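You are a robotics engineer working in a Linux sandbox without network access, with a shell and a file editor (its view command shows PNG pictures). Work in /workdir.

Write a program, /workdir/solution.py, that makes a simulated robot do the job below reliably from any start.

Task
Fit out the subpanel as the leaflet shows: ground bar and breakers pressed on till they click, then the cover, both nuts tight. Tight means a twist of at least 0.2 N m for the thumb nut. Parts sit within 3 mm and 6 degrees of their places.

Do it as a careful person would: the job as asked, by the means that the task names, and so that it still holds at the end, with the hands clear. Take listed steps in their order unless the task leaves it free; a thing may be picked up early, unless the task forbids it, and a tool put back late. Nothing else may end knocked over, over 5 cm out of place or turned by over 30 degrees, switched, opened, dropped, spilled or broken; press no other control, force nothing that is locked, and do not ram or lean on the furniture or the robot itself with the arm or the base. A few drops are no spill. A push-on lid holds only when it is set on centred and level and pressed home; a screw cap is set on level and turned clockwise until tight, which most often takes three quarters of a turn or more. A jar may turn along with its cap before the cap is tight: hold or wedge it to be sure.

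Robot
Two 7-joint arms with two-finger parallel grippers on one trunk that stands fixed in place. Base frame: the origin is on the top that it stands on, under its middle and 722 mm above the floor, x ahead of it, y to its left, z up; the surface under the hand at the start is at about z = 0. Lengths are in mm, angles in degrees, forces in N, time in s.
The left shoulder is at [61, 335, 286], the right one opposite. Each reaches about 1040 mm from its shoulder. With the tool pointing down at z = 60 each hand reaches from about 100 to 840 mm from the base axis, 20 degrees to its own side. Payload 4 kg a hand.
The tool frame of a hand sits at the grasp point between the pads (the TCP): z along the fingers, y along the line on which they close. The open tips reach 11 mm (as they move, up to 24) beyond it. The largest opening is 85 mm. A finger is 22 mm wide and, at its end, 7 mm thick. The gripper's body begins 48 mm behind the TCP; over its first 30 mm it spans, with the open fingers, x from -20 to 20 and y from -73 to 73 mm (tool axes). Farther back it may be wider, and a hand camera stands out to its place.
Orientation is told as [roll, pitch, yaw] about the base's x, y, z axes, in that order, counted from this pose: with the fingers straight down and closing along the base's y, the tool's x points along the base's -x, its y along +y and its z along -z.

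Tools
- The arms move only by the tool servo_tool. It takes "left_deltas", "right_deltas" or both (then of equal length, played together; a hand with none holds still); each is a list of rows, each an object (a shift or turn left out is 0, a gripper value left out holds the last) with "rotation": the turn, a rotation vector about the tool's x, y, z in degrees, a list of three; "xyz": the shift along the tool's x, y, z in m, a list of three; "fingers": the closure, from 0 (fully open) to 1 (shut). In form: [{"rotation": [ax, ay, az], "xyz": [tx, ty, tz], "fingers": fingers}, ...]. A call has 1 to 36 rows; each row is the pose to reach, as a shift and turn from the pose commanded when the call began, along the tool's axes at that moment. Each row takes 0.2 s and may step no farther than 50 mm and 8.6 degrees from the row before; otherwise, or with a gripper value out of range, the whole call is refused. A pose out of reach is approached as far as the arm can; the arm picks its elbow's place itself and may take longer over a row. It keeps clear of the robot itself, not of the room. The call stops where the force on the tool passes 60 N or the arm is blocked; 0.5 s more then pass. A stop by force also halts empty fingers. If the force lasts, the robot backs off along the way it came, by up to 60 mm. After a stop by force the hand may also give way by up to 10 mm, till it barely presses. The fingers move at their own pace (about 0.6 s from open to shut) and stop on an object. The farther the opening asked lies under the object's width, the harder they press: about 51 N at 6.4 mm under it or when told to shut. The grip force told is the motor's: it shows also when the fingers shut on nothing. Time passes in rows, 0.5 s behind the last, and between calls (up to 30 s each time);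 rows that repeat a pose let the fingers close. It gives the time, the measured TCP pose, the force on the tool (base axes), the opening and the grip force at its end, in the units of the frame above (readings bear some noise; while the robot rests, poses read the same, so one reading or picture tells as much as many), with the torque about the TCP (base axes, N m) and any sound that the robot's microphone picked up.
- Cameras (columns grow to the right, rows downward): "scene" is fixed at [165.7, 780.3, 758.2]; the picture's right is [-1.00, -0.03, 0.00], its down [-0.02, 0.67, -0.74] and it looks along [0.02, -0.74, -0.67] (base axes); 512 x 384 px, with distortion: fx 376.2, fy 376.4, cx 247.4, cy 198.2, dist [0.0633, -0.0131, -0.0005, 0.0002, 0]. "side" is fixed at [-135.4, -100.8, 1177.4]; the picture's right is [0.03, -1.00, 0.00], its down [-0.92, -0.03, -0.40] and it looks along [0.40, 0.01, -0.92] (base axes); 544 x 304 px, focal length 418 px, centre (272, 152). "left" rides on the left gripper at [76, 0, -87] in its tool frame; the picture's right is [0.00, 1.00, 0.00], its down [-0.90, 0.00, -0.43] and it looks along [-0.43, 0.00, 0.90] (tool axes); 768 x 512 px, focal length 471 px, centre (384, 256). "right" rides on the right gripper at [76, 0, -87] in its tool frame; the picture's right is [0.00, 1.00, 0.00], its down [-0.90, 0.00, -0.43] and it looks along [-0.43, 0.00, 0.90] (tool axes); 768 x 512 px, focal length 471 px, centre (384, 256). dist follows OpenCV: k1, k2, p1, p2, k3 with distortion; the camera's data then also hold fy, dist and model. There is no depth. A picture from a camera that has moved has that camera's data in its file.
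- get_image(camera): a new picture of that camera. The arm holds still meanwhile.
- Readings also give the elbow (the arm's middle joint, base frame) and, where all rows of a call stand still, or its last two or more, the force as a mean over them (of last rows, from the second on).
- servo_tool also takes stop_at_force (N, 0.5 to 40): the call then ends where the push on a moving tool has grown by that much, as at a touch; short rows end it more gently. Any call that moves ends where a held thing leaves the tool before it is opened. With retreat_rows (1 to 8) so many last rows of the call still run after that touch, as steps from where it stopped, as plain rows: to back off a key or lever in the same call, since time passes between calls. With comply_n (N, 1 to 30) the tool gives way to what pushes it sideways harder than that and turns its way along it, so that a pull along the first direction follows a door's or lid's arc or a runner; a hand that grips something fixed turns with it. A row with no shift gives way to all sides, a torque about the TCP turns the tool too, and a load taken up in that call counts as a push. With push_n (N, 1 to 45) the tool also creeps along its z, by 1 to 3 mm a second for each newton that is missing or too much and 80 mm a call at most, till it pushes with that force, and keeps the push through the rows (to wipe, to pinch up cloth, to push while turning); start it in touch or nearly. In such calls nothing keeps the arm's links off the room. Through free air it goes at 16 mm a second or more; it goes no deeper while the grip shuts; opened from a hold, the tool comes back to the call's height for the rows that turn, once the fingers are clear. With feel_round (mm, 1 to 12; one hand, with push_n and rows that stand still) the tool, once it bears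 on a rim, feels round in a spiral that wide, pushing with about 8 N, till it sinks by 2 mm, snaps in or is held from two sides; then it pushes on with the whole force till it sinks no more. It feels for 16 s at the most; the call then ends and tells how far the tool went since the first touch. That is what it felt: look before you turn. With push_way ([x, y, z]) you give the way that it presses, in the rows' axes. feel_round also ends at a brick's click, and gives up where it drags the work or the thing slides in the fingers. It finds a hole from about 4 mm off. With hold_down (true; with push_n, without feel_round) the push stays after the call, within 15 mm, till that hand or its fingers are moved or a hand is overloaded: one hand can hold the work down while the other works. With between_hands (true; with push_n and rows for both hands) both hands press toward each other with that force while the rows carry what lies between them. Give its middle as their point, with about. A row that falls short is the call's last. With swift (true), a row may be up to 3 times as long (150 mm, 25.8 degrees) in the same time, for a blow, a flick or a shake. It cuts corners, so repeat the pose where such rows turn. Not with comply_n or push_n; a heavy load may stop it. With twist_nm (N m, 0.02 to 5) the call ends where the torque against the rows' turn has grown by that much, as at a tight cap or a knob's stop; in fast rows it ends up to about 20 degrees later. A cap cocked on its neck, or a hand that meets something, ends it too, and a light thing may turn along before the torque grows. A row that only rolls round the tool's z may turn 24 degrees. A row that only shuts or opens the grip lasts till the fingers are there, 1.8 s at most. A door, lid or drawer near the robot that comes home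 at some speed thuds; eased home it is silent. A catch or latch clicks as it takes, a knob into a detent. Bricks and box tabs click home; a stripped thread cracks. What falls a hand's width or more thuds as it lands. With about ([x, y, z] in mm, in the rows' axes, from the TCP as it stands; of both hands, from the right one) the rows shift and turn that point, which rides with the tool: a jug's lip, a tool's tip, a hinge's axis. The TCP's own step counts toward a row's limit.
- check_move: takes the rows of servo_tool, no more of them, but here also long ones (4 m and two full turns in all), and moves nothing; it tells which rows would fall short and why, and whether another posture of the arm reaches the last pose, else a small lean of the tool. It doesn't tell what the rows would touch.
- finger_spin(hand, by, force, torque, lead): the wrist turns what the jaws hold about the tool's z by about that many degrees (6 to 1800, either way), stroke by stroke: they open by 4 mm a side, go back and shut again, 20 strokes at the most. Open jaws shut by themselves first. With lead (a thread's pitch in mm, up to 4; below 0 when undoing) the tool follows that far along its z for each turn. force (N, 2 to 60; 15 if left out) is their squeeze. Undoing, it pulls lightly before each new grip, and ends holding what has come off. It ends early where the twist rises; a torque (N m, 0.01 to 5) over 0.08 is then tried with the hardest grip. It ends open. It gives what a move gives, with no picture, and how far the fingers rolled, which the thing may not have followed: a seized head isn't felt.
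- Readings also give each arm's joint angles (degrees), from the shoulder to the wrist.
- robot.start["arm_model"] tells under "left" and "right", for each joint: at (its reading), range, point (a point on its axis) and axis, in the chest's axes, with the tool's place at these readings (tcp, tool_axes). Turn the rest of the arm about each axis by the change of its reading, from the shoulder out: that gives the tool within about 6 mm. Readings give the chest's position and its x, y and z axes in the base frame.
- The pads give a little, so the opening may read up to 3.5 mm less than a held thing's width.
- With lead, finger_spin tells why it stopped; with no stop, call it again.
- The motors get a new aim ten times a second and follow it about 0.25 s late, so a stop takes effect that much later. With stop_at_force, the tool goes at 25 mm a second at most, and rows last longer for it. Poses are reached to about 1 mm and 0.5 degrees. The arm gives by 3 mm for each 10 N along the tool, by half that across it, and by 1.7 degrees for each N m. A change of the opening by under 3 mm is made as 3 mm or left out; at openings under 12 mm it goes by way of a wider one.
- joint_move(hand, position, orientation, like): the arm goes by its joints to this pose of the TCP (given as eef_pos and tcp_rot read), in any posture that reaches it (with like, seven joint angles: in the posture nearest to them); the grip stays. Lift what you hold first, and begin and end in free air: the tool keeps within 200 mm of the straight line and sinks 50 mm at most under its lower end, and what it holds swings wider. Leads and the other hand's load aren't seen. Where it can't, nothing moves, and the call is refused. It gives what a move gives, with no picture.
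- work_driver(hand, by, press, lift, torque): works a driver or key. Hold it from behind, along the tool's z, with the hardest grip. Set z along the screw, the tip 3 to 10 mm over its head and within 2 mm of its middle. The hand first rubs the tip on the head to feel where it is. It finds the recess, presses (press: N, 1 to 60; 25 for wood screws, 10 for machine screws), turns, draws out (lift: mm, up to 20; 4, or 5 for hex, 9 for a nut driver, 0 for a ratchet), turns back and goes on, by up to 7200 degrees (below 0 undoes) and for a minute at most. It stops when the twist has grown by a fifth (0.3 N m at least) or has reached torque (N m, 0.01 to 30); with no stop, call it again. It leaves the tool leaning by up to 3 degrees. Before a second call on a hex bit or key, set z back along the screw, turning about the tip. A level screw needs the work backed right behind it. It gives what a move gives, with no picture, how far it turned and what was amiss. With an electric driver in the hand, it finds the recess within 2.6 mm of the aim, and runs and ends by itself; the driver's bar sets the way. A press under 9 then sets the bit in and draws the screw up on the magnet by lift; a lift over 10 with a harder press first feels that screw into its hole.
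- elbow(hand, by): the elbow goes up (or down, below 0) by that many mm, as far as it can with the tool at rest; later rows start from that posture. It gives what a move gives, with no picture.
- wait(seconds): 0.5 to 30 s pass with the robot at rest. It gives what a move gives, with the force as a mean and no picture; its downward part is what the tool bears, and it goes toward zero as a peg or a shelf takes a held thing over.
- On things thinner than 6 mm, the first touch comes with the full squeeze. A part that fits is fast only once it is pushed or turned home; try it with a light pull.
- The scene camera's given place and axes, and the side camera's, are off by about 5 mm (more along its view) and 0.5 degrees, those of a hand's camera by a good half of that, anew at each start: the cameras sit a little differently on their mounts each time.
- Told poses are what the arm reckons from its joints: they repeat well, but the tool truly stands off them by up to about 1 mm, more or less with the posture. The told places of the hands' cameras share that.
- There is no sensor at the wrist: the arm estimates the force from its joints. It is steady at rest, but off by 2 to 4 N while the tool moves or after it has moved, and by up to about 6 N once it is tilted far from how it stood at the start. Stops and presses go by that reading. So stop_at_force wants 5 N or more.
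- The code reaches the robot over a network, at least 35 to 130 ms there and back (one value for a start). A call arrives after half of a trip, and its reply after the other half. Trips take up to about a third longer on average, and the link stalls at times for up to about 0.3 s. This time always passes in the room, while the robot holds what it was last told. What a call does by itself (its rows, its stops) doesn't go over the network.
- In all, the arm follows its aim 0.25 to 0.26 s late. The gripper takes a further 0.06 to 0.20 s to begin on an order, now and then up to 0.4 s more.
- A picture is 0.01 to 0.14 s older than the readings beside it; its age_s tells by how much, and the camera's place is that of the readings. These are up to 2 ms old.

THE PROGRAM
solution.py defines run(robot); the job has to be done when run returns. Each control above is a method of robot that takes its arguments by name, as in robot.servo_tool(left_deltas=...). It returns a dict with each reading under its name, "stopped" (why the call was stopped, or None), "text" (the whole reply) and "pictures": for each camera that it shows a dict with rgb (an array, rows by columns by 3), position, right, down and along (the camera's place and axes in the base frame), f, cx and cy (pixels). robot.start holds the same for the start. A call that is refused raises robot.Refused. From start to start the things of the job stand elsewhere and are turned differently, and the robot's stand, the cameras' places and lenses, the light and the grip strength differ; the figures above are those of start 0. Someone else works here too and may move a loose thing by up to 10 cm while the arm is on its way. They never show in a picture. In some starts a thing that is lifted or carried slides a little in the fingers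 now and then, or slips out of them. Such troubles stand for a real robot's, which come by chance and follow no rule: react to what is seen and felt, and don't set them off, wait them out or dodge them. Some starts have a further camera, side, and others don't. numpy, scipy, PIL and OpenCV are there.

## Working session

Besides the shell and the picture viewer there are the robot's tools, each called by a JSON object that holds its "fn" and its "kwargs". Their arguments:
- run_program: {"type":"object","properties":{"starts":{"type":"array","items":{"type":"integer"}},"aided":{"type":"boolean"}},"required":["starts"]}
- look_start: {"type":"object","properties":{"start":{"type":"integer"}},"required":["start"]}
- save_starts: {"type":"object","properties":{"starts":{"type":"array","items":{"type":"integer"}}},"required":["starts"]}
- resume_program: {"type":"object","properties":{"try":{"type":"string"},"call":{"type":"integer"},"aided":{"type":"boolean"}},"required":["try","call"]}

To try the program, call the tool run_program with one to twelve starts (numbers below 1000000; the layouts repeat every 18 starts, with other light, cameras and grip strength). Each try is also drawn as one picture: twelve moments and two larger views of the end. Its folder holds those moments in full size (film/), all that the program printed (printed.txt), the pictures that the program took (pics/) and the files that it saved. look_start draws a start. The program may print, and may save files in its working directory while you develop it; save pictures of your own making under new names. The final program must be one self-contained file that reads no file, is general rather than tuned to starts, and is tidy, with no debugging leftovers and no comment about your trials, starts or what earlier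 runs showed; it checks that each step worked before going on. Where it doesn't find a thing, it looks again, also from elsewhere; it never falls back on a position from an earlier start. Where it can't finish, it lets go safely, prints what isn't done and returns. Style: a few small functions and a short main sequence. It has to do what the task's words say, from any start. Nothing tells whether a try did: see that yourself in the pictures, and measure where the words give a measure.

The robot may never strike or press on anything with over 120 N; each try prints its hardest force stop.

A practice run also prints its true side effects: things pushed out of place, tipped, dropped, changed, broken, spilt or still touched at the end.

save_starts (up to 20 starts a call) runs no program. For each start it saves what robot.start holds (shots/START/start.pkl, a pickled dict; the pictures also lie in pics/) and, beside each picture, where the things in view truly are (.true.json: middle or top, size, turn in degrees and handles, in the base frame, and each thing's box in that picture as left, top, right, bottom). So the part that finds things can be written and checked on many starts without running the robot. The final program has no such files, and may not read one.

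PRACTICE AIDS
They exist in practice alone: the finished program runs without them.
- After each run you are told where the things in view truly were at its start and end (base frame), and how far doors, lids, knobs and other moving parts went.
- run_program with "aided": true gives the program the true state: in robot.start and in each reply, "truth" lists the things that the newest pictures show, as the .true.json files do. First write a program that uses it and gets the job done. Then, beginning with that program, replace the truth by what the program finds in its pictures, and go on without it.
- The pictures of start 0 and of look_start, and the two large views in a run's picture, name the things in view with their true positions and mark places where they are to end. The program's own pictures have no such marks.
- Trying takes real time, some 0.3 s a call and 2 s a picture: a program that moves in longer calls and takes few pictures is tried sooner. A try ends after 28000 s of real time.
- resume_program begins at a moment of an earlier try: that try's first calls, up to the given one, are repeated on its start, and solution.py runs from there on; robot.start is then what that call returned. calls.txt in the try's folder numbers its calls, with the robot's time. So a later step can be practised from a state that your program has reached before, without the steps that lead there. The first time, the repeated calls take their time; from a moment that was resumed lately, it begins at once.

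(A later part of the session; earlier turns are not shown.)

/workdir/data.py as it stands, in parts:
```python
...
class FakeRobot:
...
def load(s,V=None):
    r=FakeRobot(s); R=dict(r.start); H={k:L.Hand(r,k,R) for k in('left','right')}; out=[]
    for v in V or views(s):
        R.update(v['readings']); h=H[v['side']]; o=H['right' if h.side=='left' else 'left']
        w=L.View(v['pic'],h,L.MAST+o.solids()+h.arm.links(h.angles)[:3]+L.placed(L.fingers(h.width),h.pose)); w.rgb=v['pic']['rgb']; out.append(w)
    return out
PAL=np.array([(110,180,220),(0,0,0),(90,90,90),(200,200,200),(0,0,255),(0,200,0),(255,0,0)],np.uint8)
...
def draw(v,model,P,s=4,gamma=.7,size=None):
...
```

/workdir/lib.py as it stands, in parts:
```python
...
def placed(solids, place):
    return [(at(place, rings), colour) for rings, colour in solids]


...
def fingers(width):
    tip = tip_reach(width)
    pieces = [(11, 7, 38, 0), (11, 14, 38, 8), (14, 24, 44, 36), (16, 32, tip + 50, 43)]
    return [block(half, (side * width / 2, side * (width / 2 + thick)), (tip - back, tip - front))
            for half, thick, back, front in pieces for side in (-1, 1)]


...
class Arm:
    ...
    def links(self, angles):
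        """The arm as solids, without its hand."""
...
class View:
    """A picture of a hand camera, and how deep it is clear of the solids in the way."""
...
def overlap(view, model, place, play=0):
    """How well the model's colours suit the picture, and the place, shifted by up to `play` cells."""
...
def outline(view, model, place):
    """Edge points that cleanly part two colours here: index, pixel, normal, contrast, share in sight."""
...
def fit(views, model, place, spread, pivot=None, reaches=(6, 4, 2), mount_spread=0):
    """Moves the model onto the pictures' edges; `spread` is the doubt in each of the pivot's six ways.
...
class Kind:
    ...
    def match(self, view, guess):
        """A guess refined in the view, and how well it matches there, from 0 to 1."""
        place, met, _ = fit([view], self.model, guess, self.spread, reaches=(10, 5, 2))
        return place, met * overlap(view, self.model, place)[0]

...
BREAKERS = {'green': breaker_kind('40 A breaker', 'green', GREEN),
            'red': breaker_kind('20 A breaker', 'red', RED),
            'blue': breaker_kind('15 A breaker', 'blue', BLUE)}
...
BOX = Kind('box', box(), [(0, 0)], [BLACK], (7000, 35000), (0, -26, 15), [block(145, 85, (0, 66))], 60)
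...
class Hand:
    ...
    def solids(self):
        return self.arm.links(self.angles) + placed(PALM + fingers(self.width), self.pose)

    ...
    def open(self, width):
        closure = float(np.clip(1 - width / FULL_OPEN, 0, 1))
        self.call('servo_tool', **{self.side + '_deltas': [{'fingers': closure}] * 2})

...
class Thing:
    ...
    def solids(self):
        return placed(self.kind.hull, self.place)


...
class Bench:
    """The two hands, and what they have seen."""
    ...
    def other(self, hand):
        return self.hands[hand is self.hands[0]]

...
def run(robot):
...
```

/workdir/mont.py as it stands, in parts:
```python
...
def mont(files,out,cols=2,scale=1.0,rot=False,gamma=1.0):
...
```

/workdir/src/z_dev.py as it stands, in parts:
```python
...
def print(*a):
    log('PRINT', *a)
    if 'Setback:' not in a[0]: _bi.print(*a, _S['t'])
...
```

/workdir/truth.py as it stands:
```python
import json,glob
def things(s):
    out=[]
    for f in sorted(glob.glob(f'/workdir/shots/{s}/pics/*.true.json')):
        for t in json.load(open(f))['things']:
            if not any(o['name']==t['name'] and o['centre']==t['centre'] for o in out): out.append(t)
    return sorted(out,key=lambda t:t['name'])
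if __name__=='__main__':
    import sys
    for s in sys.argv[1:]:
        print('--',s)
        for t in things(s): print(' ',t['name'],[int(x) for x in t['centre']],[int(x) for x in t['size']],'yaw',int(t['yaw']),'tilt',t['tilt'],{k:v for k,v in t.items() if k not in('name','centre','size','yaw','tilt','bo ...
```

```bash
cd /workdir && cat data.py mont.py && ls runs/011_start3 | head -80 && ls runs/011_start3/pics | head -100 | tr '\n' ' '
```

```text
import pickle,glob,numpy as np,re,json
from truth import things
def views(s,pat=None):
    return [pickle.load(open(f,'rb')) for f in sorted(glob.glob(pat or f'/workdir/runs/0{"09" if s<9 else "10"}_start{s}/view*.pkl'))]
KIND={'forty amp breaker':'green','twenty amp breaker':'red','fifteen amp breaker':'blue','ground bar':'bar','thumb nut':'nut','panel cover':'cover','subpanel leaflet':'leaflet','batten rest':'rest'}
def truth(s): return [(KIND[t['name']],np.array(t['centre']),t['yaw'],t['tilt']) for t in things(s%18)]
import lib as L
class FakeRobot:
    def __init__(s,st): s.start=pickle.load(open(f'/workdir/shots/{st%18}/start.pkl','rb'))
def load(s,V=None):
    r=FakeRobot(s); R=dict(r.start); H={k:L.Hand(r,k,R) for k in('left','right')}; out=[]
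    for v in V or views(s):
        R.update(v['readings']); h=H[v['side']]; o=H['right' if h.side=='left' else 'left']
        w=L.View(v['pic'],h,L.MAST+o.solids()+h.arm.links(h.angles)[:3]+L.placed(L.fingers(h.width),h.pose)); w.rgb=v['pic']['rgb']; out.append(w)
    return out
PAL=np.array([(110,180,220),(0,0,0),(90,90,90),(200,200,200),(0,0,255),(0,200,0),(255,0,0)],np.uint8)
def labimg(v):
    import cv2
    im=PAL[v.labels].copy(); m=cv2.resize(np.isfinite(v.clear).astype(np.uint8),(768,512),interpolation=cv2.INTER_NEAREST)>0; im[m]=im[m]//2+np.array([100,0,100],np.uint8); return im
def draw(v,model,P,s=4,gamma=.7,size=None):
    import cv2
    im=cv2.resize(v.rgb[...,::-1],None,fx=s,fy=s,interpolation=cv2.INTER_CUBIC); im=(255*(im/255.)**gamma).astype(np.uint8)
    idx,uv,n,_,_=L.outline(v,model,P); pts,px,nn,_=L.find_edges(v,model,P,2)
    for p in uv: cv2.circle(im,tuple(np.round((p+.5)*s-.5).astype(int)),2,(255,0,255),-1)
    for p in px: cv2.circle(im,tuple(np.round((p+.5)*s-.5).astype(int)),1,(0,255,255),-1)
    c=v.project(L.at(P,model.corners))[0]; lo=np.clip(c.min(0)-8,0,[700,450])*s; hi=(c.max(0)+8)*s
    im=im[int(lo[1]):int(hi[1]),int(lo[0]):int(hi[0])]
    if size: f=size/max(im.shape[:2]); im=cv2.resize(im,None,fx=f,fy=f,interpolation=cv2.INTER_AREA)
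    return im
import cv2,numpy as np,sys
def mont(files,out,cols=2,scale=1.0,rot=False,gamma=1.0):
    ims=[]
    for f in files:
        im=cv2.imread(f) if isinstance(f,str) else f
        if rot: im=im[::-1,::-1]
        if scale!=1: im=cv2.resize(im,None,fx=scale,fy=scale,interpolation=cv2.INTER_AREA if scale<1 else cv2.INTER_CUBIC)
        if gamma!=1: im=(255*(im/255.)**gamma).astype(np.uint8)
        ims.append(im)
    h=max(i.shape[0] for i in ims); w=max(i.shape[1] for i in ims)
    ims=[cv2.copyMakeBorder(i,0,h-i.shape[0],0,w-i.shape[1],cv2.BORDER_CONSTANT) for i in ims]
    while len(ims)%cols: ims.append(np.zeros_like(ims[0]))
    cv2.imwrite(out,np.vstack([np.hstack(ims[j:j+cols]) for j in range(0,len(ims),cols)]))
if __name__=='__main__':
    import argparse
    a=argparse.ArgumentParser(); a.add_argument('files',nargs='+'); a.add_argument('-c',type=int,default=2); a.add_argument('-s',type=float,default=1); a.add_argument('-r',action='store_true'); a.add_argument('-g',type=float,default=1); a.add_argument('-o',default='/workdir/v/m.png')
    a=a.parse_args(); mont(a.files,a.o,a.c,a.s,a.r,a.g)
calls.txt
film
film.png
log.txt
pics
printed.txt
solution.py
st001.pkl
st002.pkl
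st003.pkl
st004.pkl
st005.pkl
st006.pkl
st007.pkl
st008.pkl
st009.pkl
st010.pkl
st011.pkl
st012.pkl
st013.pkl
st014.pkl
st015.pkl
st016.pkl
st017.pkl
st018.pkl
st019.pkl
st020.pkl
st021.pkl
st022.pkl
st023.pkl
st024.pkl
st025.pkl
st026.pkl
st027.pkl
st028.pkl
st029.pkl
st030.pkl
st031.pkl
st032.pkl
st033.pkl
st034.pkl
st035.pkl
000_left.json 000_left.png 000_right.json 000_right.png 000_scene.json 000_scene.png 000_side.json 000_side.png 008_left.json 008_left.png 010_left.json 010_left.png 020_left.json 020_left.png 028_left.json 028_left.png 033_left.json 033_left.png 041_right.json 041_right.png 043_right.json 043_right.png 046_right.json 046_right.png 051_right.json 051_right.png 056_right.json 056_right.png 061_left.json 061_left.png 065_left.json 065_left.png 067_left.json 067_left.png 072_left.json 072_left.png 077_right.json 077_right.png 080_right.json 080_right.png 083_right.json 083_right.png 091_right.json 091_right.png 096_right.json 096_right.png 105_right.json 105_right.png 112_right.json 112_right.png 124_right.json 124_right.png 130_left.json 130_left.png 140_left.json 140_left.png 150_left.json 150_left.png 160_left.json 160_left.png 165_left.json 165_left.png 175_left.json 175_left.png 186_right.json 186_right.png 191_left.json 191_left.png 201_left.json 201_left.png 211_left.json 211_left.png 221_left.json 221_left.png 230_left.json 230_left.png 240_left.json 240_left.png 
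```

```bash
cd /workdir && grep -v "joint l\|joint r" runs/011_start3/log.txt | cut -c1-220 | head -120
```

```text
     1 c1     servo l [459.2, 26.1, 399.4, -0.1, 0.0, 0.0] F [-0.5, 0.1, -0.9] w 85.0   
     3 c2     servo r [452.3, -393.1, 400.6, -0.1, -0.1, 0.1] F [0.5, -0.8, 0.1] w 85.0   
    10 c6   pic 1 left
    14 c8   pic 2 left
    30 c15   pic 3 left
    45 c21   pic 4 left
    52 c25   pic 5 left
    65 c31   pic 6 right
    68 c33   pic 7 right
    73 c35   pic 8 right
    82 c39   pic 9 right
    90 c43   pic 10 right
    90 c43   seen NEW grou 0.75 [243.  21.   8.]; NEW 40 A 0.67 [343. -49.  25.]; NEW 20 A 0.66 [ 71. 110.  12.]; NEW 20 A 0.66 [595.  40.  12.]; NEW 15 A 0.54 [ 471. -143.   12.]; NEW 15 A 0.63 [241. 161.  12.]; NEW 15 
    90 c43   seen 20 A 0.76 d2.3; 15 A 0.67 d1.7; thum 0.87 d2.2;
    90 c43   seen
    90 c43   seen
    90 c43   seen grou 0.87 d2.0; 40 A 0.63 d1.2; 20 A 0.87 d2.6; 15 A 0.73 d1.6; thum 0.87 d2.5; NEW 20 A 0.65 [ 92. -89.  12.];
    90 c43   seen grou 0.78 d2.5; 40 A 0.60 d3.9; 20 A 0.71 d4.3; 15 A 0.76 d4.4; 15 A 0.76 d1.3; 15 A 0.82 d2.0; thum 0.83 d4.6; thum 0.88 d2.0; 20 A 0.71 d3.2;
    90 c43   seen 20 A 0.69 d3.8; thum 0.88 d2.7; NEW 15 A 0.72 [ 471. -147.   12.]; GONE 15 A [ 472. -147.   12.];
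    90 c43   seen NEW cove 0.85 [ 322. -601.   24.];
    90 c43   seen cove 0.77 d3.0;
    90 c43   seen grou 0.81 d3.4; 40 A 0.75 d3.7; 20 A 0.76 d4.1; 15 A 0.79 d3.4; thum 0.83 d3.5; 20 A 0.88 d3.3;
   124 c47   pic 11 left
   128 c50   pic 12 left
   131 c52   pic 13 left
   140 c56   pic 14 left
   140 c56 CALIB left [300.1, -279.7, 0.1, -0.1, 0.0, -89.6] mount [0.81, -0.47, -2.77, 0.29, -0.16, -0.07] 0.92
   150 c60   pic 15 right
   152 c62   pic 16 right
   157 c65   pic 17 right
   173 c71   pic 18 right
   173 c71 CALIB right [300.1, -279.9, 0.1, 0.0, 0.0, -89.5] mount [0.88, 1.92, 2.89, -0.06, 0.07, -0.25] 0.94
   173 c71 PLAN ground bar right w32 lean 30/60 cost 394 [224.3, 24.2, 7.6, 90.0, 0.0, 76.8] ->  [408.9, 228.9, 60.0, -135.0, -90.0, 0.0] cpu 9
   190 c74     servo r [249.6, 62.8, 134.1, 0.1, -30.2, -103.4] F [1.4, -1.4, -0.7] w 48.4   
   190 c75   pic 19 right
   190 c75   seen grou 0.79 d3.4; thum 0.74 d2.7; 20 A 0.64 d5.0; GONE 40 A [341. -50.  25.];
   193 c76     servo r [251.5, 59.9, 133.8, 0.1, -30.2, -103.1] F [0.9, -1.9, 0.0] w 48.4   
   198 c77     servo r [243.8, 29.3, 28.6, 0.1, -30.3, -102.9] F [-0.1, -0.6, 0.7] w 48.1 {'stop_at_force': 10}  
   199 c78     servo r [243.5, 29.6, 28.1, -0.1, -29.7, -103.1] F [0.3, -1.0, -0.7] w 48.1   
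   200 c79     servo r [244.0, 29.3, 28.4, 0.0, -29.8, -103.1] F [0.4, -0.9, -0.7] w 48.1   
   200 c80     servo r [244.8, 28.3, 29.4, -0.3, -30.2, -103.0] F [-0.3, 0.2, 0.1] w 48.1   
   202 c81     servo r [244.9, 28.3, 29.4, -0.3, -30.2, -103.0] F [-0.1, 0.0, 0.6] w 32.5   
   204 c82     servo r [243.9, 28.3, 134.4, -0.4, -30.2, -103.0] F [0.7, -1.5, -1.4] w 32.5   
   204 c83   pic 20 right
   204 c83   HELD grou met 0.75 moved [0.0, 3.5, -0.1, 5.5, 0.4, -2.4]
   215 c89   pic 21 right
   215 c89   HELD grou met 0.69 moved [-0.5, -0.5, 1.0, -0.2, -0.2, 0.0]
   216 c90     servo r [434.5, 222.7, 175.6, 0.9, 59.7, -49.9] F [0.1, -0.3, 0.3] w 32.5   
   221 c91     servo r [434.7, 223.3, 83.8, 0.8, 59.7, -50.0] F [-1.0, -0.4, 0.5] w 32.5 {'stop_at_force': 8}  
   222 c92     servo r [434.5, 223.3, 84.6, 0.9, 59.7, -49.9] F [-1.0, -0.4, 0.6] w 32.5   
   222 c93     servo r [434.4, 223.3, 84.4, 1.0, 59.2, -49.4] F [-0.5, -0.1, 0.3] w 32.5   
   223 c94     servo r [434.5, 223.4, 84.1, 0.9, 59.7, -50.0] F [-1.3, 0.2, -0.2] w 32.5   
   225 c95     servo r [434.3, 223.6, 71.9, 1.0, 59.8, -49.8] F [-1.3, -2.8, 4.8] w 32.5 {'stop_at_force': 8}  
   225 c95   LOWER grou gap -0.36 off [-0.3, -0.4, 0.2, -0.1, 0.0, 0.2]
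   226 c96     servo r [434.2, 223.7, 72.0, 0.9, 59.7, -49.9] F [-0.5, -1.0, 0.9] w 32.5   
   228 c97     servo r [434.2, 223.8, 72.0, 0.9, 59.7, -49.9] F [-0.4, -1.2, 0.6] w 49.3   
   230 c98     servo r [468.8, 181.2, 177.3, 1.0, 59.6, -49.8] F [-1.8, -0.9, 0.6] w 49.3   
   233 c100   pic 22 right
   233 c100   seen 15 A 0.56 d4.5; 15 A 0.84 d4.8; thum 0.84 d0.9; 20 A 0.71 d1.3; 15 A 0.72 d1.1; NEW 40 A 0.86 [342. -53.  25.];
   233 c100 PLAN ground bar left w12 lean 30/60 cost 182 [408.9, 228.9, 60.0, -135.0, -90.0, 0.0] ->  [660.0, 270.0, 0.0, 0.0, 0.0, 180.0] cpu 1
   248 c104     servo l [456.8, 277.2, 190.5, -0.1, -30.0, -135.0] F [-1.1, 1.7, 0.5] w 27.5   
   248 c105   pic 23 left
   248 c105   seen 15 A 0.64 d1.2; 15 A 0.64 d1.7; thum 0.85 d1.9; 20 A 0.69 d1.1; 15 A 0.76 d0.4;
   248 c105 PRINT Setback: the ground bar does not lie as expected.
   254 c106     wait l [456.8, 277.2, 190.5, -0.1, -30.0, -135.0] F [-0.9, 1.6, 0.6] w 27.5   
   255 c107     wait r [228.9, -328.7, 578.2, 17.4, -9.8, -61.4] F [0.6, -1.2, 0.8] w 49.3   
   257 c108     wait l [456.8, 277.2, 190.5, -0.1, -30.0, -135.0] F [-0.8, 1.7, 0.6] w 27.5   
   258 c109     wait r [228.9, -328.7, 578.2, 17.4, -9.8, -61.4] F [0.6, -1.2, 0.8] w 49.3   
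   260 c110     wait l [456.8, 277.2, 190.4, -0.1, -30.0, -135.0] F [-1.0, 1.6, 0.6] w 27.5   
   261 c111     wait r [228.9, -328.7, 578.2, 17.4, -9.8, -61.4] F [0.6, -1.2, 0.8] w 49.3   
   261 c111 PLAN ground bar left w12 lean 30/60 cost 302 [408.9, 228.9, 60.0, -135.0, -90.0, 0.0] ->  [660.0, 270.0, 0.0, 0.0, 0.0, 180.0] cpu 1
   265 c113     servo l [456.8, 277.2, 190.4, -0.1, -30.0, -135.0] F [-0.9, 1.8, 0.7] w 27.5   
   265 c114   pic 24 left
   265 c114   seen 15 A 0.64 d0.0; 15 A 0.63 d0.2; thum 0.85 d0.0; 20 A 0.70 d0.1; 15 A 0.75 d0.1;
   265 c114 PRINT Setback: the ground bar does not lie as expected.
   270 c115     wait l [456.8, 277.2, 190.5, -0.1, -30.0, -135.0] F [-0.9, 1.7, 0.7] w 27.5   
   271 c116     wait r [228.9, -328.7, 578.2, 17.4, -9.8, -61.4] F [0.6, -1.2, 0.8] w 49.3   
   273 c117     wait l [456.8, 277.2, 190.5, -0.1, -30.0, -135.0] F [-0.9, 1.8, 0.7] w 27.5   
   274 c118     wait r [228.9, -328.7, 578.2, 17.4, -9.8, -61.4] F [0.6, -1.2, 0.7] w 49.3   
   276 c119     wait l [456.8, 277.2, 190.4, -0.1, -30.0, -135.0] F [-0.8, 1.7, 0.7] w 27.5   
   278 c120     wait r [228.9, -328.7, 578.2, 17.4, -9.8, -61.4] F [0.7, -1.2, 0.8] w 49.3   
   278 c120 PLAN ground bar left w12 lean 30/60 cost 422 [408.9, 228.9, 60.0, -135.0, -90.0, 0.0] ->  [660.0, 270.0, 0.0, 0.0, 0.0, 180.0] cpu 1
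   281 c122     servo l [456.8, 277.2, 190.4, -0.1, -30.0, -135.0] F [-0.8, 1.7, 0.7] w 27.5   
   281 c123   pic 25 left
   281 c123   seen 15 A 0.63 d0.1; 15 A 0.63 d0.1; thum 0.83 d0.1; 20 A 0.68 d0.1; 15 A 0.74 d0.1; GONE grou [420. 240.  60.];
   281 c123 PRINT Setback: the ground bar does not lie as expected.
   286 c124     wait l [456.8, 277.2, 190.5, -0.1, -30.0, -135.0] F [-0.9, 1.8, 0.6] w 27.5   
   288 c125     wait r [228.9, -328.7, 578.2, 17.4, -9.8, -61.4] F [0.7, -1.2, 0.8] w 49.3   
   290 c126     wait l [456.8, 277.2, 190.5, -0.1, -30.0, -135.0] F [-0.8, 1.8, 0.7] w 27.5   
   291 c127     wait r [228.9, -328.7, 578.2, 17.4, -9.8, -61.4] F [0.8, -1.2, 0.8] w 49.3   
   293 c128     wait l [456.8, 277.2, 190.4, -0.1, -30.0, -135.0] F [-0.9, 1.7, 0.7] w 27.5   
   294 c129     wait r [228.9, -328.7, 578.2, 17.4, -9.8, -61.4] F [0.7, -1.1, 0.8] w 49.3   
   299 c132   pic 26 left
   299 c132   seen 20 A 0.68 d2.5; 15 A 0.72 d0.9; thum 0.88 d1.6; 15 A 0.57 d4.6; 40 A 0.69 d1.9; NEW grou 0.80 [420. 241.  60.];
   299 c132 PLAN ground bar left w12 lean 30/60 cost 196 [408.7, 229.6, 60.0, -43.9, 90.0, 0.0] ->  [690.0, 150.0, 0.0, 0.0, 0.0, -45.0] cpu 1
   310 c135     servo l [457.7, 276.9, 190.6, 0.2, -30.0, -136.3] F [1.3, 1.1, 0.3] w 27.5   
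   310 c136   pic 27 left
   310 c136   seen 15 A 0.64 d0.3; 15 A 0.60 d1.1; thum 0.85 d2.0; 20 A 0.68 d1.1; 15 A 0.72 d4.2;
   310 c136 PRINT Setback: the ground bar does not lie as expected.
   316 c137     wait l [457.7, 276.9, 190.6, 0.2, -30.0, -136.3] F [1.2, 1.1, 0.4] w 27.5   
   318 c138     wait r [228.9, -328.7, 578.2, 17.4, -9.8, -61.4] F [0.6, -1.1, 0.7] w 49.3   
   319 c139     wait l [457.7, 276.8, 190.6, 0.2, -30.0, -136.3] F [1.1, 1.0, 0.6] w 27.5   
   321 c140     wait r [228.9, -328.7, 578.2, 17.4, -9.8, -61.4] F [0.6, -1.1, 0.8] w 49.3   
   322 c141     wait l [457.7, 276.9, 190.6, 0.2, -30.0, -136.3] F [1.3, 0.9, 0.5] w 27.5   
   324 c142     wait r [228.9, -328.7, 578.2, 17.4, -9.8, -61.4] F [0.6, -1.2, 0.8] w 49.3   
   324 c142 PLAN ground bar left w12 lean 30/60 cost 316 [408.7, 229.6, 60.0, -43.9, 90.0, 0.0] ->  [690.0, 150.0, 0.0, 0.0, 0.0, -45.0] cpu 2
   327 c144     servo l [457.7, 276.9, 190.5, 0.2, -30.0, -136.3] F [1.3, 1.0, 0.4] w 27.5   
   327 c145   pic 28 left
   327 c145   seen 15 A 0.65 d0.0; 15 A 0.63 d0.1; thum 0.84 d0.1; 20 A 0.69 d0.1; 15 A 0.72 d0.1; GONE 40 A [343. -54.  25.];
   327 c145 PRINT Setback: the ground bar does not lie as expected.
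   332 c146     wait l [457.7, 276.8, 190.5, 0.2, -30.0, -136.3] F [1.3, 0.9, 0.4] w 27.5   
   334 c147     wait r [228.9, -328.7, 578.2, 17.4, -9.8, -61.4] F [0.6, -1.2, 0.8] w 49.3   
   336 c148     wait l [457.7, 276.9, 190.5, 0.2, -30.0, -136.3] F [1.3, 1.0, 0.4] w 27.5   
   337 c149     wait r [228.9, -328.7, 578.2, 17.4, -9.8, -61.4] F [0.7, -1.2, 0.7] w 49.3   
   339 c150     wait l [457.7, 276.9, 190.6, 0.2, -30.0, -136.3] F [1.2, 1.0, 0.5] w 27.5   
   340 c151     wait r [228.9, -328.7, 578.2, 17.4, -9.8, -61.4] F [0.6, -1.3, 0.7] w 49.3   
   347 c155   pic 29 right
   347 c155   seen 20 A 0.77 d3.2; 15 A 0.80 d0.9; thum 0.84 d0.3; thum 0.70 d0.2; 20 A 0.79 d0.7; NEW 40 A 0.85 [342. -53.  25.];
   347 c155 PLAN ground bar left w12 lean 30/60 cost 436 [408.7, 229.6, 60.0, -43.9, 90.0, 0.0] ->  [690.0, 150.0, 0.0, 0.0, 0.0, -45.0] cpu 1
   359 c159     servo l [458.2, 277.2, 190.4, 0.0, -30.0, -136.3] F [1.2, 0.1, 1.1] w 27.5   
```

```bash
cd /workdir && cat runs/011_start3/pics/008_left.json | head -30; cat > rp.py <<'E'
"""Replay helper: state + view for picture n of a run."""
import pickle,glob,json,numpy as np,cv2,os,re
import lib as L
from data import draw,FakeRobot,PAL
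np.set_printoptions(suppress=True,linewidth=200,precision=2)
K={k.name:k for k in [*L.BREAKERS.values(),L.BAR,L.NUT,L.COVER,L.BOX]}
def six(P): return np.r_[P[:3,3],L.Rotation.from_matrix(P[:3,:3]).as_euler('xyz',degrees=True)].round(1)
class Run:
    def __init__(s,name):
        s.dir=glob.glob(f'/workdir/runs/{name}')[0]; s.start=int(s.dir.split('start')[-1].split('_')[0])
        s.pics=[f for f in sorted(glob.glob(s.dir+'/pics/*.png'),key=lambda f:int(os.path.basename(f).split('_')[0])) if not os.path.basename(f).startswith('000')]
        s.robot=FakeRobot(s.start)
        s.bench=L.Bench(s.robot,[k for k,_,_ in L.STEPS])
    def state(s,n): return pickle.load(open(f'{s.dir}/st{n:03d}.pkl','rb'))
    def view(s,n):
        st=s.state(n); b=s.bench; b.hands[0].readings.update(st['readings'])
        h=[h for h in b.hands if h.side==st['side']][0]; h.mount=st['mount']; h.box=st['hbox']; b.box=st['box']; b.leaflet=st['leaflet']
        b.loose=[L.Thing(K[n_],p,sc) for n_,p,sc in st['loose']]; b.fixed=[L.Thing(K[n_],p) for n_,p in st['fixed']]
        h.held=st['held'] and L.Thing(K[st['held'][0]],st['held'][1])
        f=s.pics[n-1]; assert st['side'] in f,(f,st['side'])
        pic=dict(st['cam']) if 'cam' in st else json.load(open(f[:-3]+'json')); pic['rgb']=cv2.imread(f)[...,::-1].copy()
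        v=L.View(pic,h,L.MAST+b.other(h).solids()+h.arm.links(h.angles)[:3]+L.placed(L.fingers(h.width),h.pose)); v.rgb=pic['rgb']; v.file=f
        return v
E
python -c "
from rp import *
r=Run('011_start3'); v=r.view(23); print(v.file)
for t in r.bench.loose: print(t.kind.name, six(t.place), L.outline(v,t.kind.model,t.place)[4])
t=[t for t in r.bench.loose if t.kind is L.BAR][0]
p,s=t.kind.match(v,t.place); print(six(p),s, L.overlap(v,t.kind.model,p)[0])
import mont
mont.mont([v.rgb[...,::-1].copy(),draw(v,t.kind.model,t.place,size=512)],'v/m.png')
"
```

```text
{"position": [329.1, 130.5, 520.8], "right": [-0.8669, 0.4985, -0.0037], "down": [0.4985, 0.8669, -0.0016], "along": [0.0024, -0.0032, -1.0], "f": 471.4, "cx": 384.0, "cy": 256.0, "age_s": 0.023}/workdir/runs/011_start3/pics/130_left.png
20 A breaker [ 30.8 119.2  12.  167.3 -90.    0. ] 0.44545454545454544
20 A breaker [617.3   8.2  12.  -57.6 -90.    0. ] 0.0
15 A breaker [242.9 121.8  12.  -80.9 -90.    0. ] 0.8518518518518519
15 A breaker [ 382.8   51.3   12.  -101.2  -90.     0. ] 1.0
thumb nut [ 213.8 -102.7   -0.     0.     0.     0.9] 0.0
thumb nut [463.  -23.6  -0.    0.    0.    6.3] 1.0
20 A breaker [  53.9  -98.3   12.  -176.8  -90.     0. ] 1.0
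15 A breaker [ 466.7 -184.    12.   -96.5  -90.     0. ] 1.0
cover [ 318.4 -599.4   11.1    3.5   -1.7  111.1] 0.5125523012552301
ground bar [ 408.9  228.9   60.  -135.   -90.     0. ] 1.0
40 A breaker [312.6 -30.2  24.7 142.4 -90.    0. ] 0.7258064516129032
[ 407.   228.7   60.  -135.8  -90.     0. ] 0.4032819309885351 0.4986031146767343<sys>:0: UserWarning: Gimbal lock detected. Setting third angle to zero since it is not possible to uniquely determine all angles.
```

View /workdir/v/m.png

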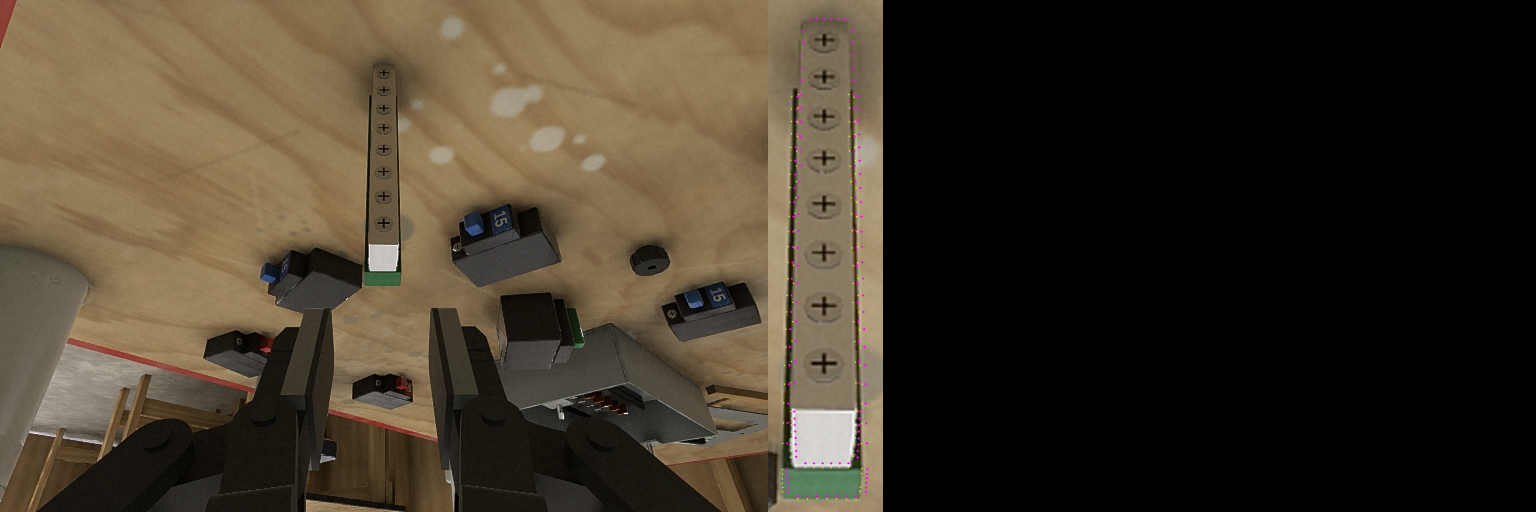

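```bash
cd /workdir && for d in runs/009_* runs/010_* runs/011_*; do echo $d $(ls -l --time-style=+%T -tr $d/*.pkl | awk '{print $6}' | sed -n '1p;$p' | tr '\n' ' ') $(stat -c %y $d/film.png | cut -c12-19); done; tail -3 runs/011_start3/log.txt;  tail -3 runs/011_start12/log.txt; nproc
```

```text
runs/009_start0 08:39:59 08:41:35 00:00:00
runs/009_start1 08:39:54 08:41:33 00:00:00
runs/009_start2 08:40:08 08:41:46 00:00:00
runs/009_start3 08:40:15 08:41:39 00:00:00
runs/009_start4 08:40:13 08:41:44 00:00:00
runs/009_start5 08:39:59 08:41:38 00:00:00
runs/009_start6 08:40:13 08:41:36 00:00:00
runs/009_start7 08:40:24 08:41:57 00:00:00
runs/009_start8 08:40:00 08:41:34 00:00:00
runs/010_start10 08:43:39 08:45:04 00:00:00
runs/010_start11 08:43:53 08:45:18 00:00:00
runs/010_start12 08:43:53 08:45:21 00:00:00
runs/010_start13 08:43:38 08:45:04 00:00:00
runs/010_start14 08:44:03 08:45:18 00:00:00
runs/010_start15 08:43:55 08:45:18 00:00:00
runs/010_start16 08:43:39 08:45:04 00:00:00
runs/010_start17 08:43:38 08:45:00 00:00:00
runs/010_start9 08:43:48 08:45:17 00:00:00
runs/011_start12 09:41:35 10:34:48 00:00:00
runs/011_start3 09:41:31 09:51:38 00:00:00
   463 c217     wait r [229.1, -328.3, 578.5, 19.1, -5.5, -74.3] F [1.0, 0.0, 0.7] w 49.3   
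   463 c217 PRINT Stopped: the ground bar could not be fitted. Not fitted: ground bar, 40 A breaker, 20 A breaker, 20 A breaker, 20 A breaker, 15 A breaker, 15 A breaker, 15 A breaker, cover, thumb nut, thumb nut.
   463 c217 END cpu 120.45
  2592 c1054     wait r [229.0, -328.3, 578.4, 9.4, 17.9, -151.5] F [-2.2, 1.6, -0.5] w 28.1   
  2592 c1054 PRINT Stopped: the ground bar could not be fitted. Not fitted: ground bar, 40 A breaker, 20 A breaker, 20 A breaker, 20 A breaker, 15 A breaker, 15 A breaker, 15 A breaker, cover, thumb nut, thumb nut.
  2592 c1054 END cpu 690.26
2
```

```bash
cd /workdir && grep -n "CALIB\|pic 1[0-9] " runs/011_start12/log.txt | head -20; python -W ignore -c "
from rp import *
import mont
r=Run('011_start12'); ims=[]
for n in range(11,19):
    v=r.view(n); print(n,v.hand.side,six(v.told), six(r.bench.box))
    ims.append(draw(v,L.BOX.model,r.bench.box,s=2,size=500))
mont.mont(ims,'v/m.png',4)
"
```

```text
51:   108 c51   pic 10 right
68:   147 c58   pic 11 left
74:   164 c64   pic 12 left
76:   166 c66   pic 13 left
80:   177 c70   pic 14 left
81:   177 c70 CALIB left [299.7, -80.1, -0.1, 0.1, -0.0, -93.1] mount [-2.9, 0.07, -0.04, 0.07, -0.07, 2.99] 0.93
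85:   186 c74   pic 15 right
87:   188 c76   pic 16 right
90:   192 c79   pic 17 right
95:   204 c84   pic 18 right
96:   204 c84 CALIB right [299.6, -80.4, -0.3, -0.1, -0.0, -90.6] mount [2.14, 4.64, -5.18, 0.27, 0.03, 0.9] 0.93
99:   210 c87   pic 19 right
11 left [297.4 -78.2 340.7 179.8   0.1 -30.2] [297.3 -78.5  -0.    0.    0.  -90. ]
12 left [ 296.8  -78.7  340.8 -179.8   -0.2  120.3] [297.3 -78.5  -0.    0.    0.  -90. ]
13 left [296.2 -78.5 341.2 179.9   0.1 150.2] [297.3 -78.5  -0.    0.    0.  -90. ]
14 left [ 296.6  -78.5  341.1 -179.8    0.  -119.9] [297.3 -78.5  -0.    0.    0.  -90. ]
15 right [299.3 -79.4 339.7 180.    0.   30. ] [299.7 -80.1  -0.1   0.1  -0.  -93.1]
16 right [ 299.6  -80.5  339.4 -180.    -0.2   60. ] [299.7 -80.1  -0.1   0.1  -0.  -93.1]
17 right [ 299.   -80.2  339.6 -179.9    0.   150.3] [299.7 -80.1  -0.1   0.1  -0.  -93.1]
18 right [300.1 -80.  339.7 179.9  -0.  -60.1] [299.7 -80.1  -0.1   0.1  -0.  -93.1]
```

```bash
cd /workdir && python -W ignore -c "
from rp import *
import mont
r=Run('011_start3'); ims=[]
for n,name in ((19,'40'),(28,'40'),(25,'gr'),(22,'15')):
    v=r.view(n); t=[t for t in r.bench.loose if t.kind.name.startswith(name)][0]
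    p,met,_=L.fit([v],t.kind.model,t.place,t.kind.spread,reaches=(10,5,2))
    print(n,six(t.place),six(p),met,L.overlap(v,t.kind.model,p)[0],L.outline(v,t.kind.model,t.place)[4])
    ims+=[cv2.resize(v.rgb[...,::-1],None,fx=.6,fy=.6),draw(v,t.kind.model,p,size=300)]
mont.mont(ims,'v/m.png',4)
"
```

```text
19 [312.1 -27.3  24.7 142.4 -90.    0. ] [313.4 -30.5  24.7 142.8 -90.    0. ] 0.5454545454545454 0.6832521880252709 1.0
28 [313.3 -32.   24.7 143.9 -90.    0. ] [312.2 -30.3  24.7 141.2 -90.    0. ] 0.55 0.7260580711644541 0.753968253968254
25 [ 408.9  228.9   60.  -135.   -90.     0. ] [ 407.   228.7   60.  -135.8  -90.     0. ] 0.8129496402877698 0.48895680845879336 1.0
22 [244.  126.2  12.  -80.7 -90.    0. ] [242.9 121.8  12.  -80.9 -90.    0. ] 0.6774193548387096 0.8325 0.6896551724137931
```

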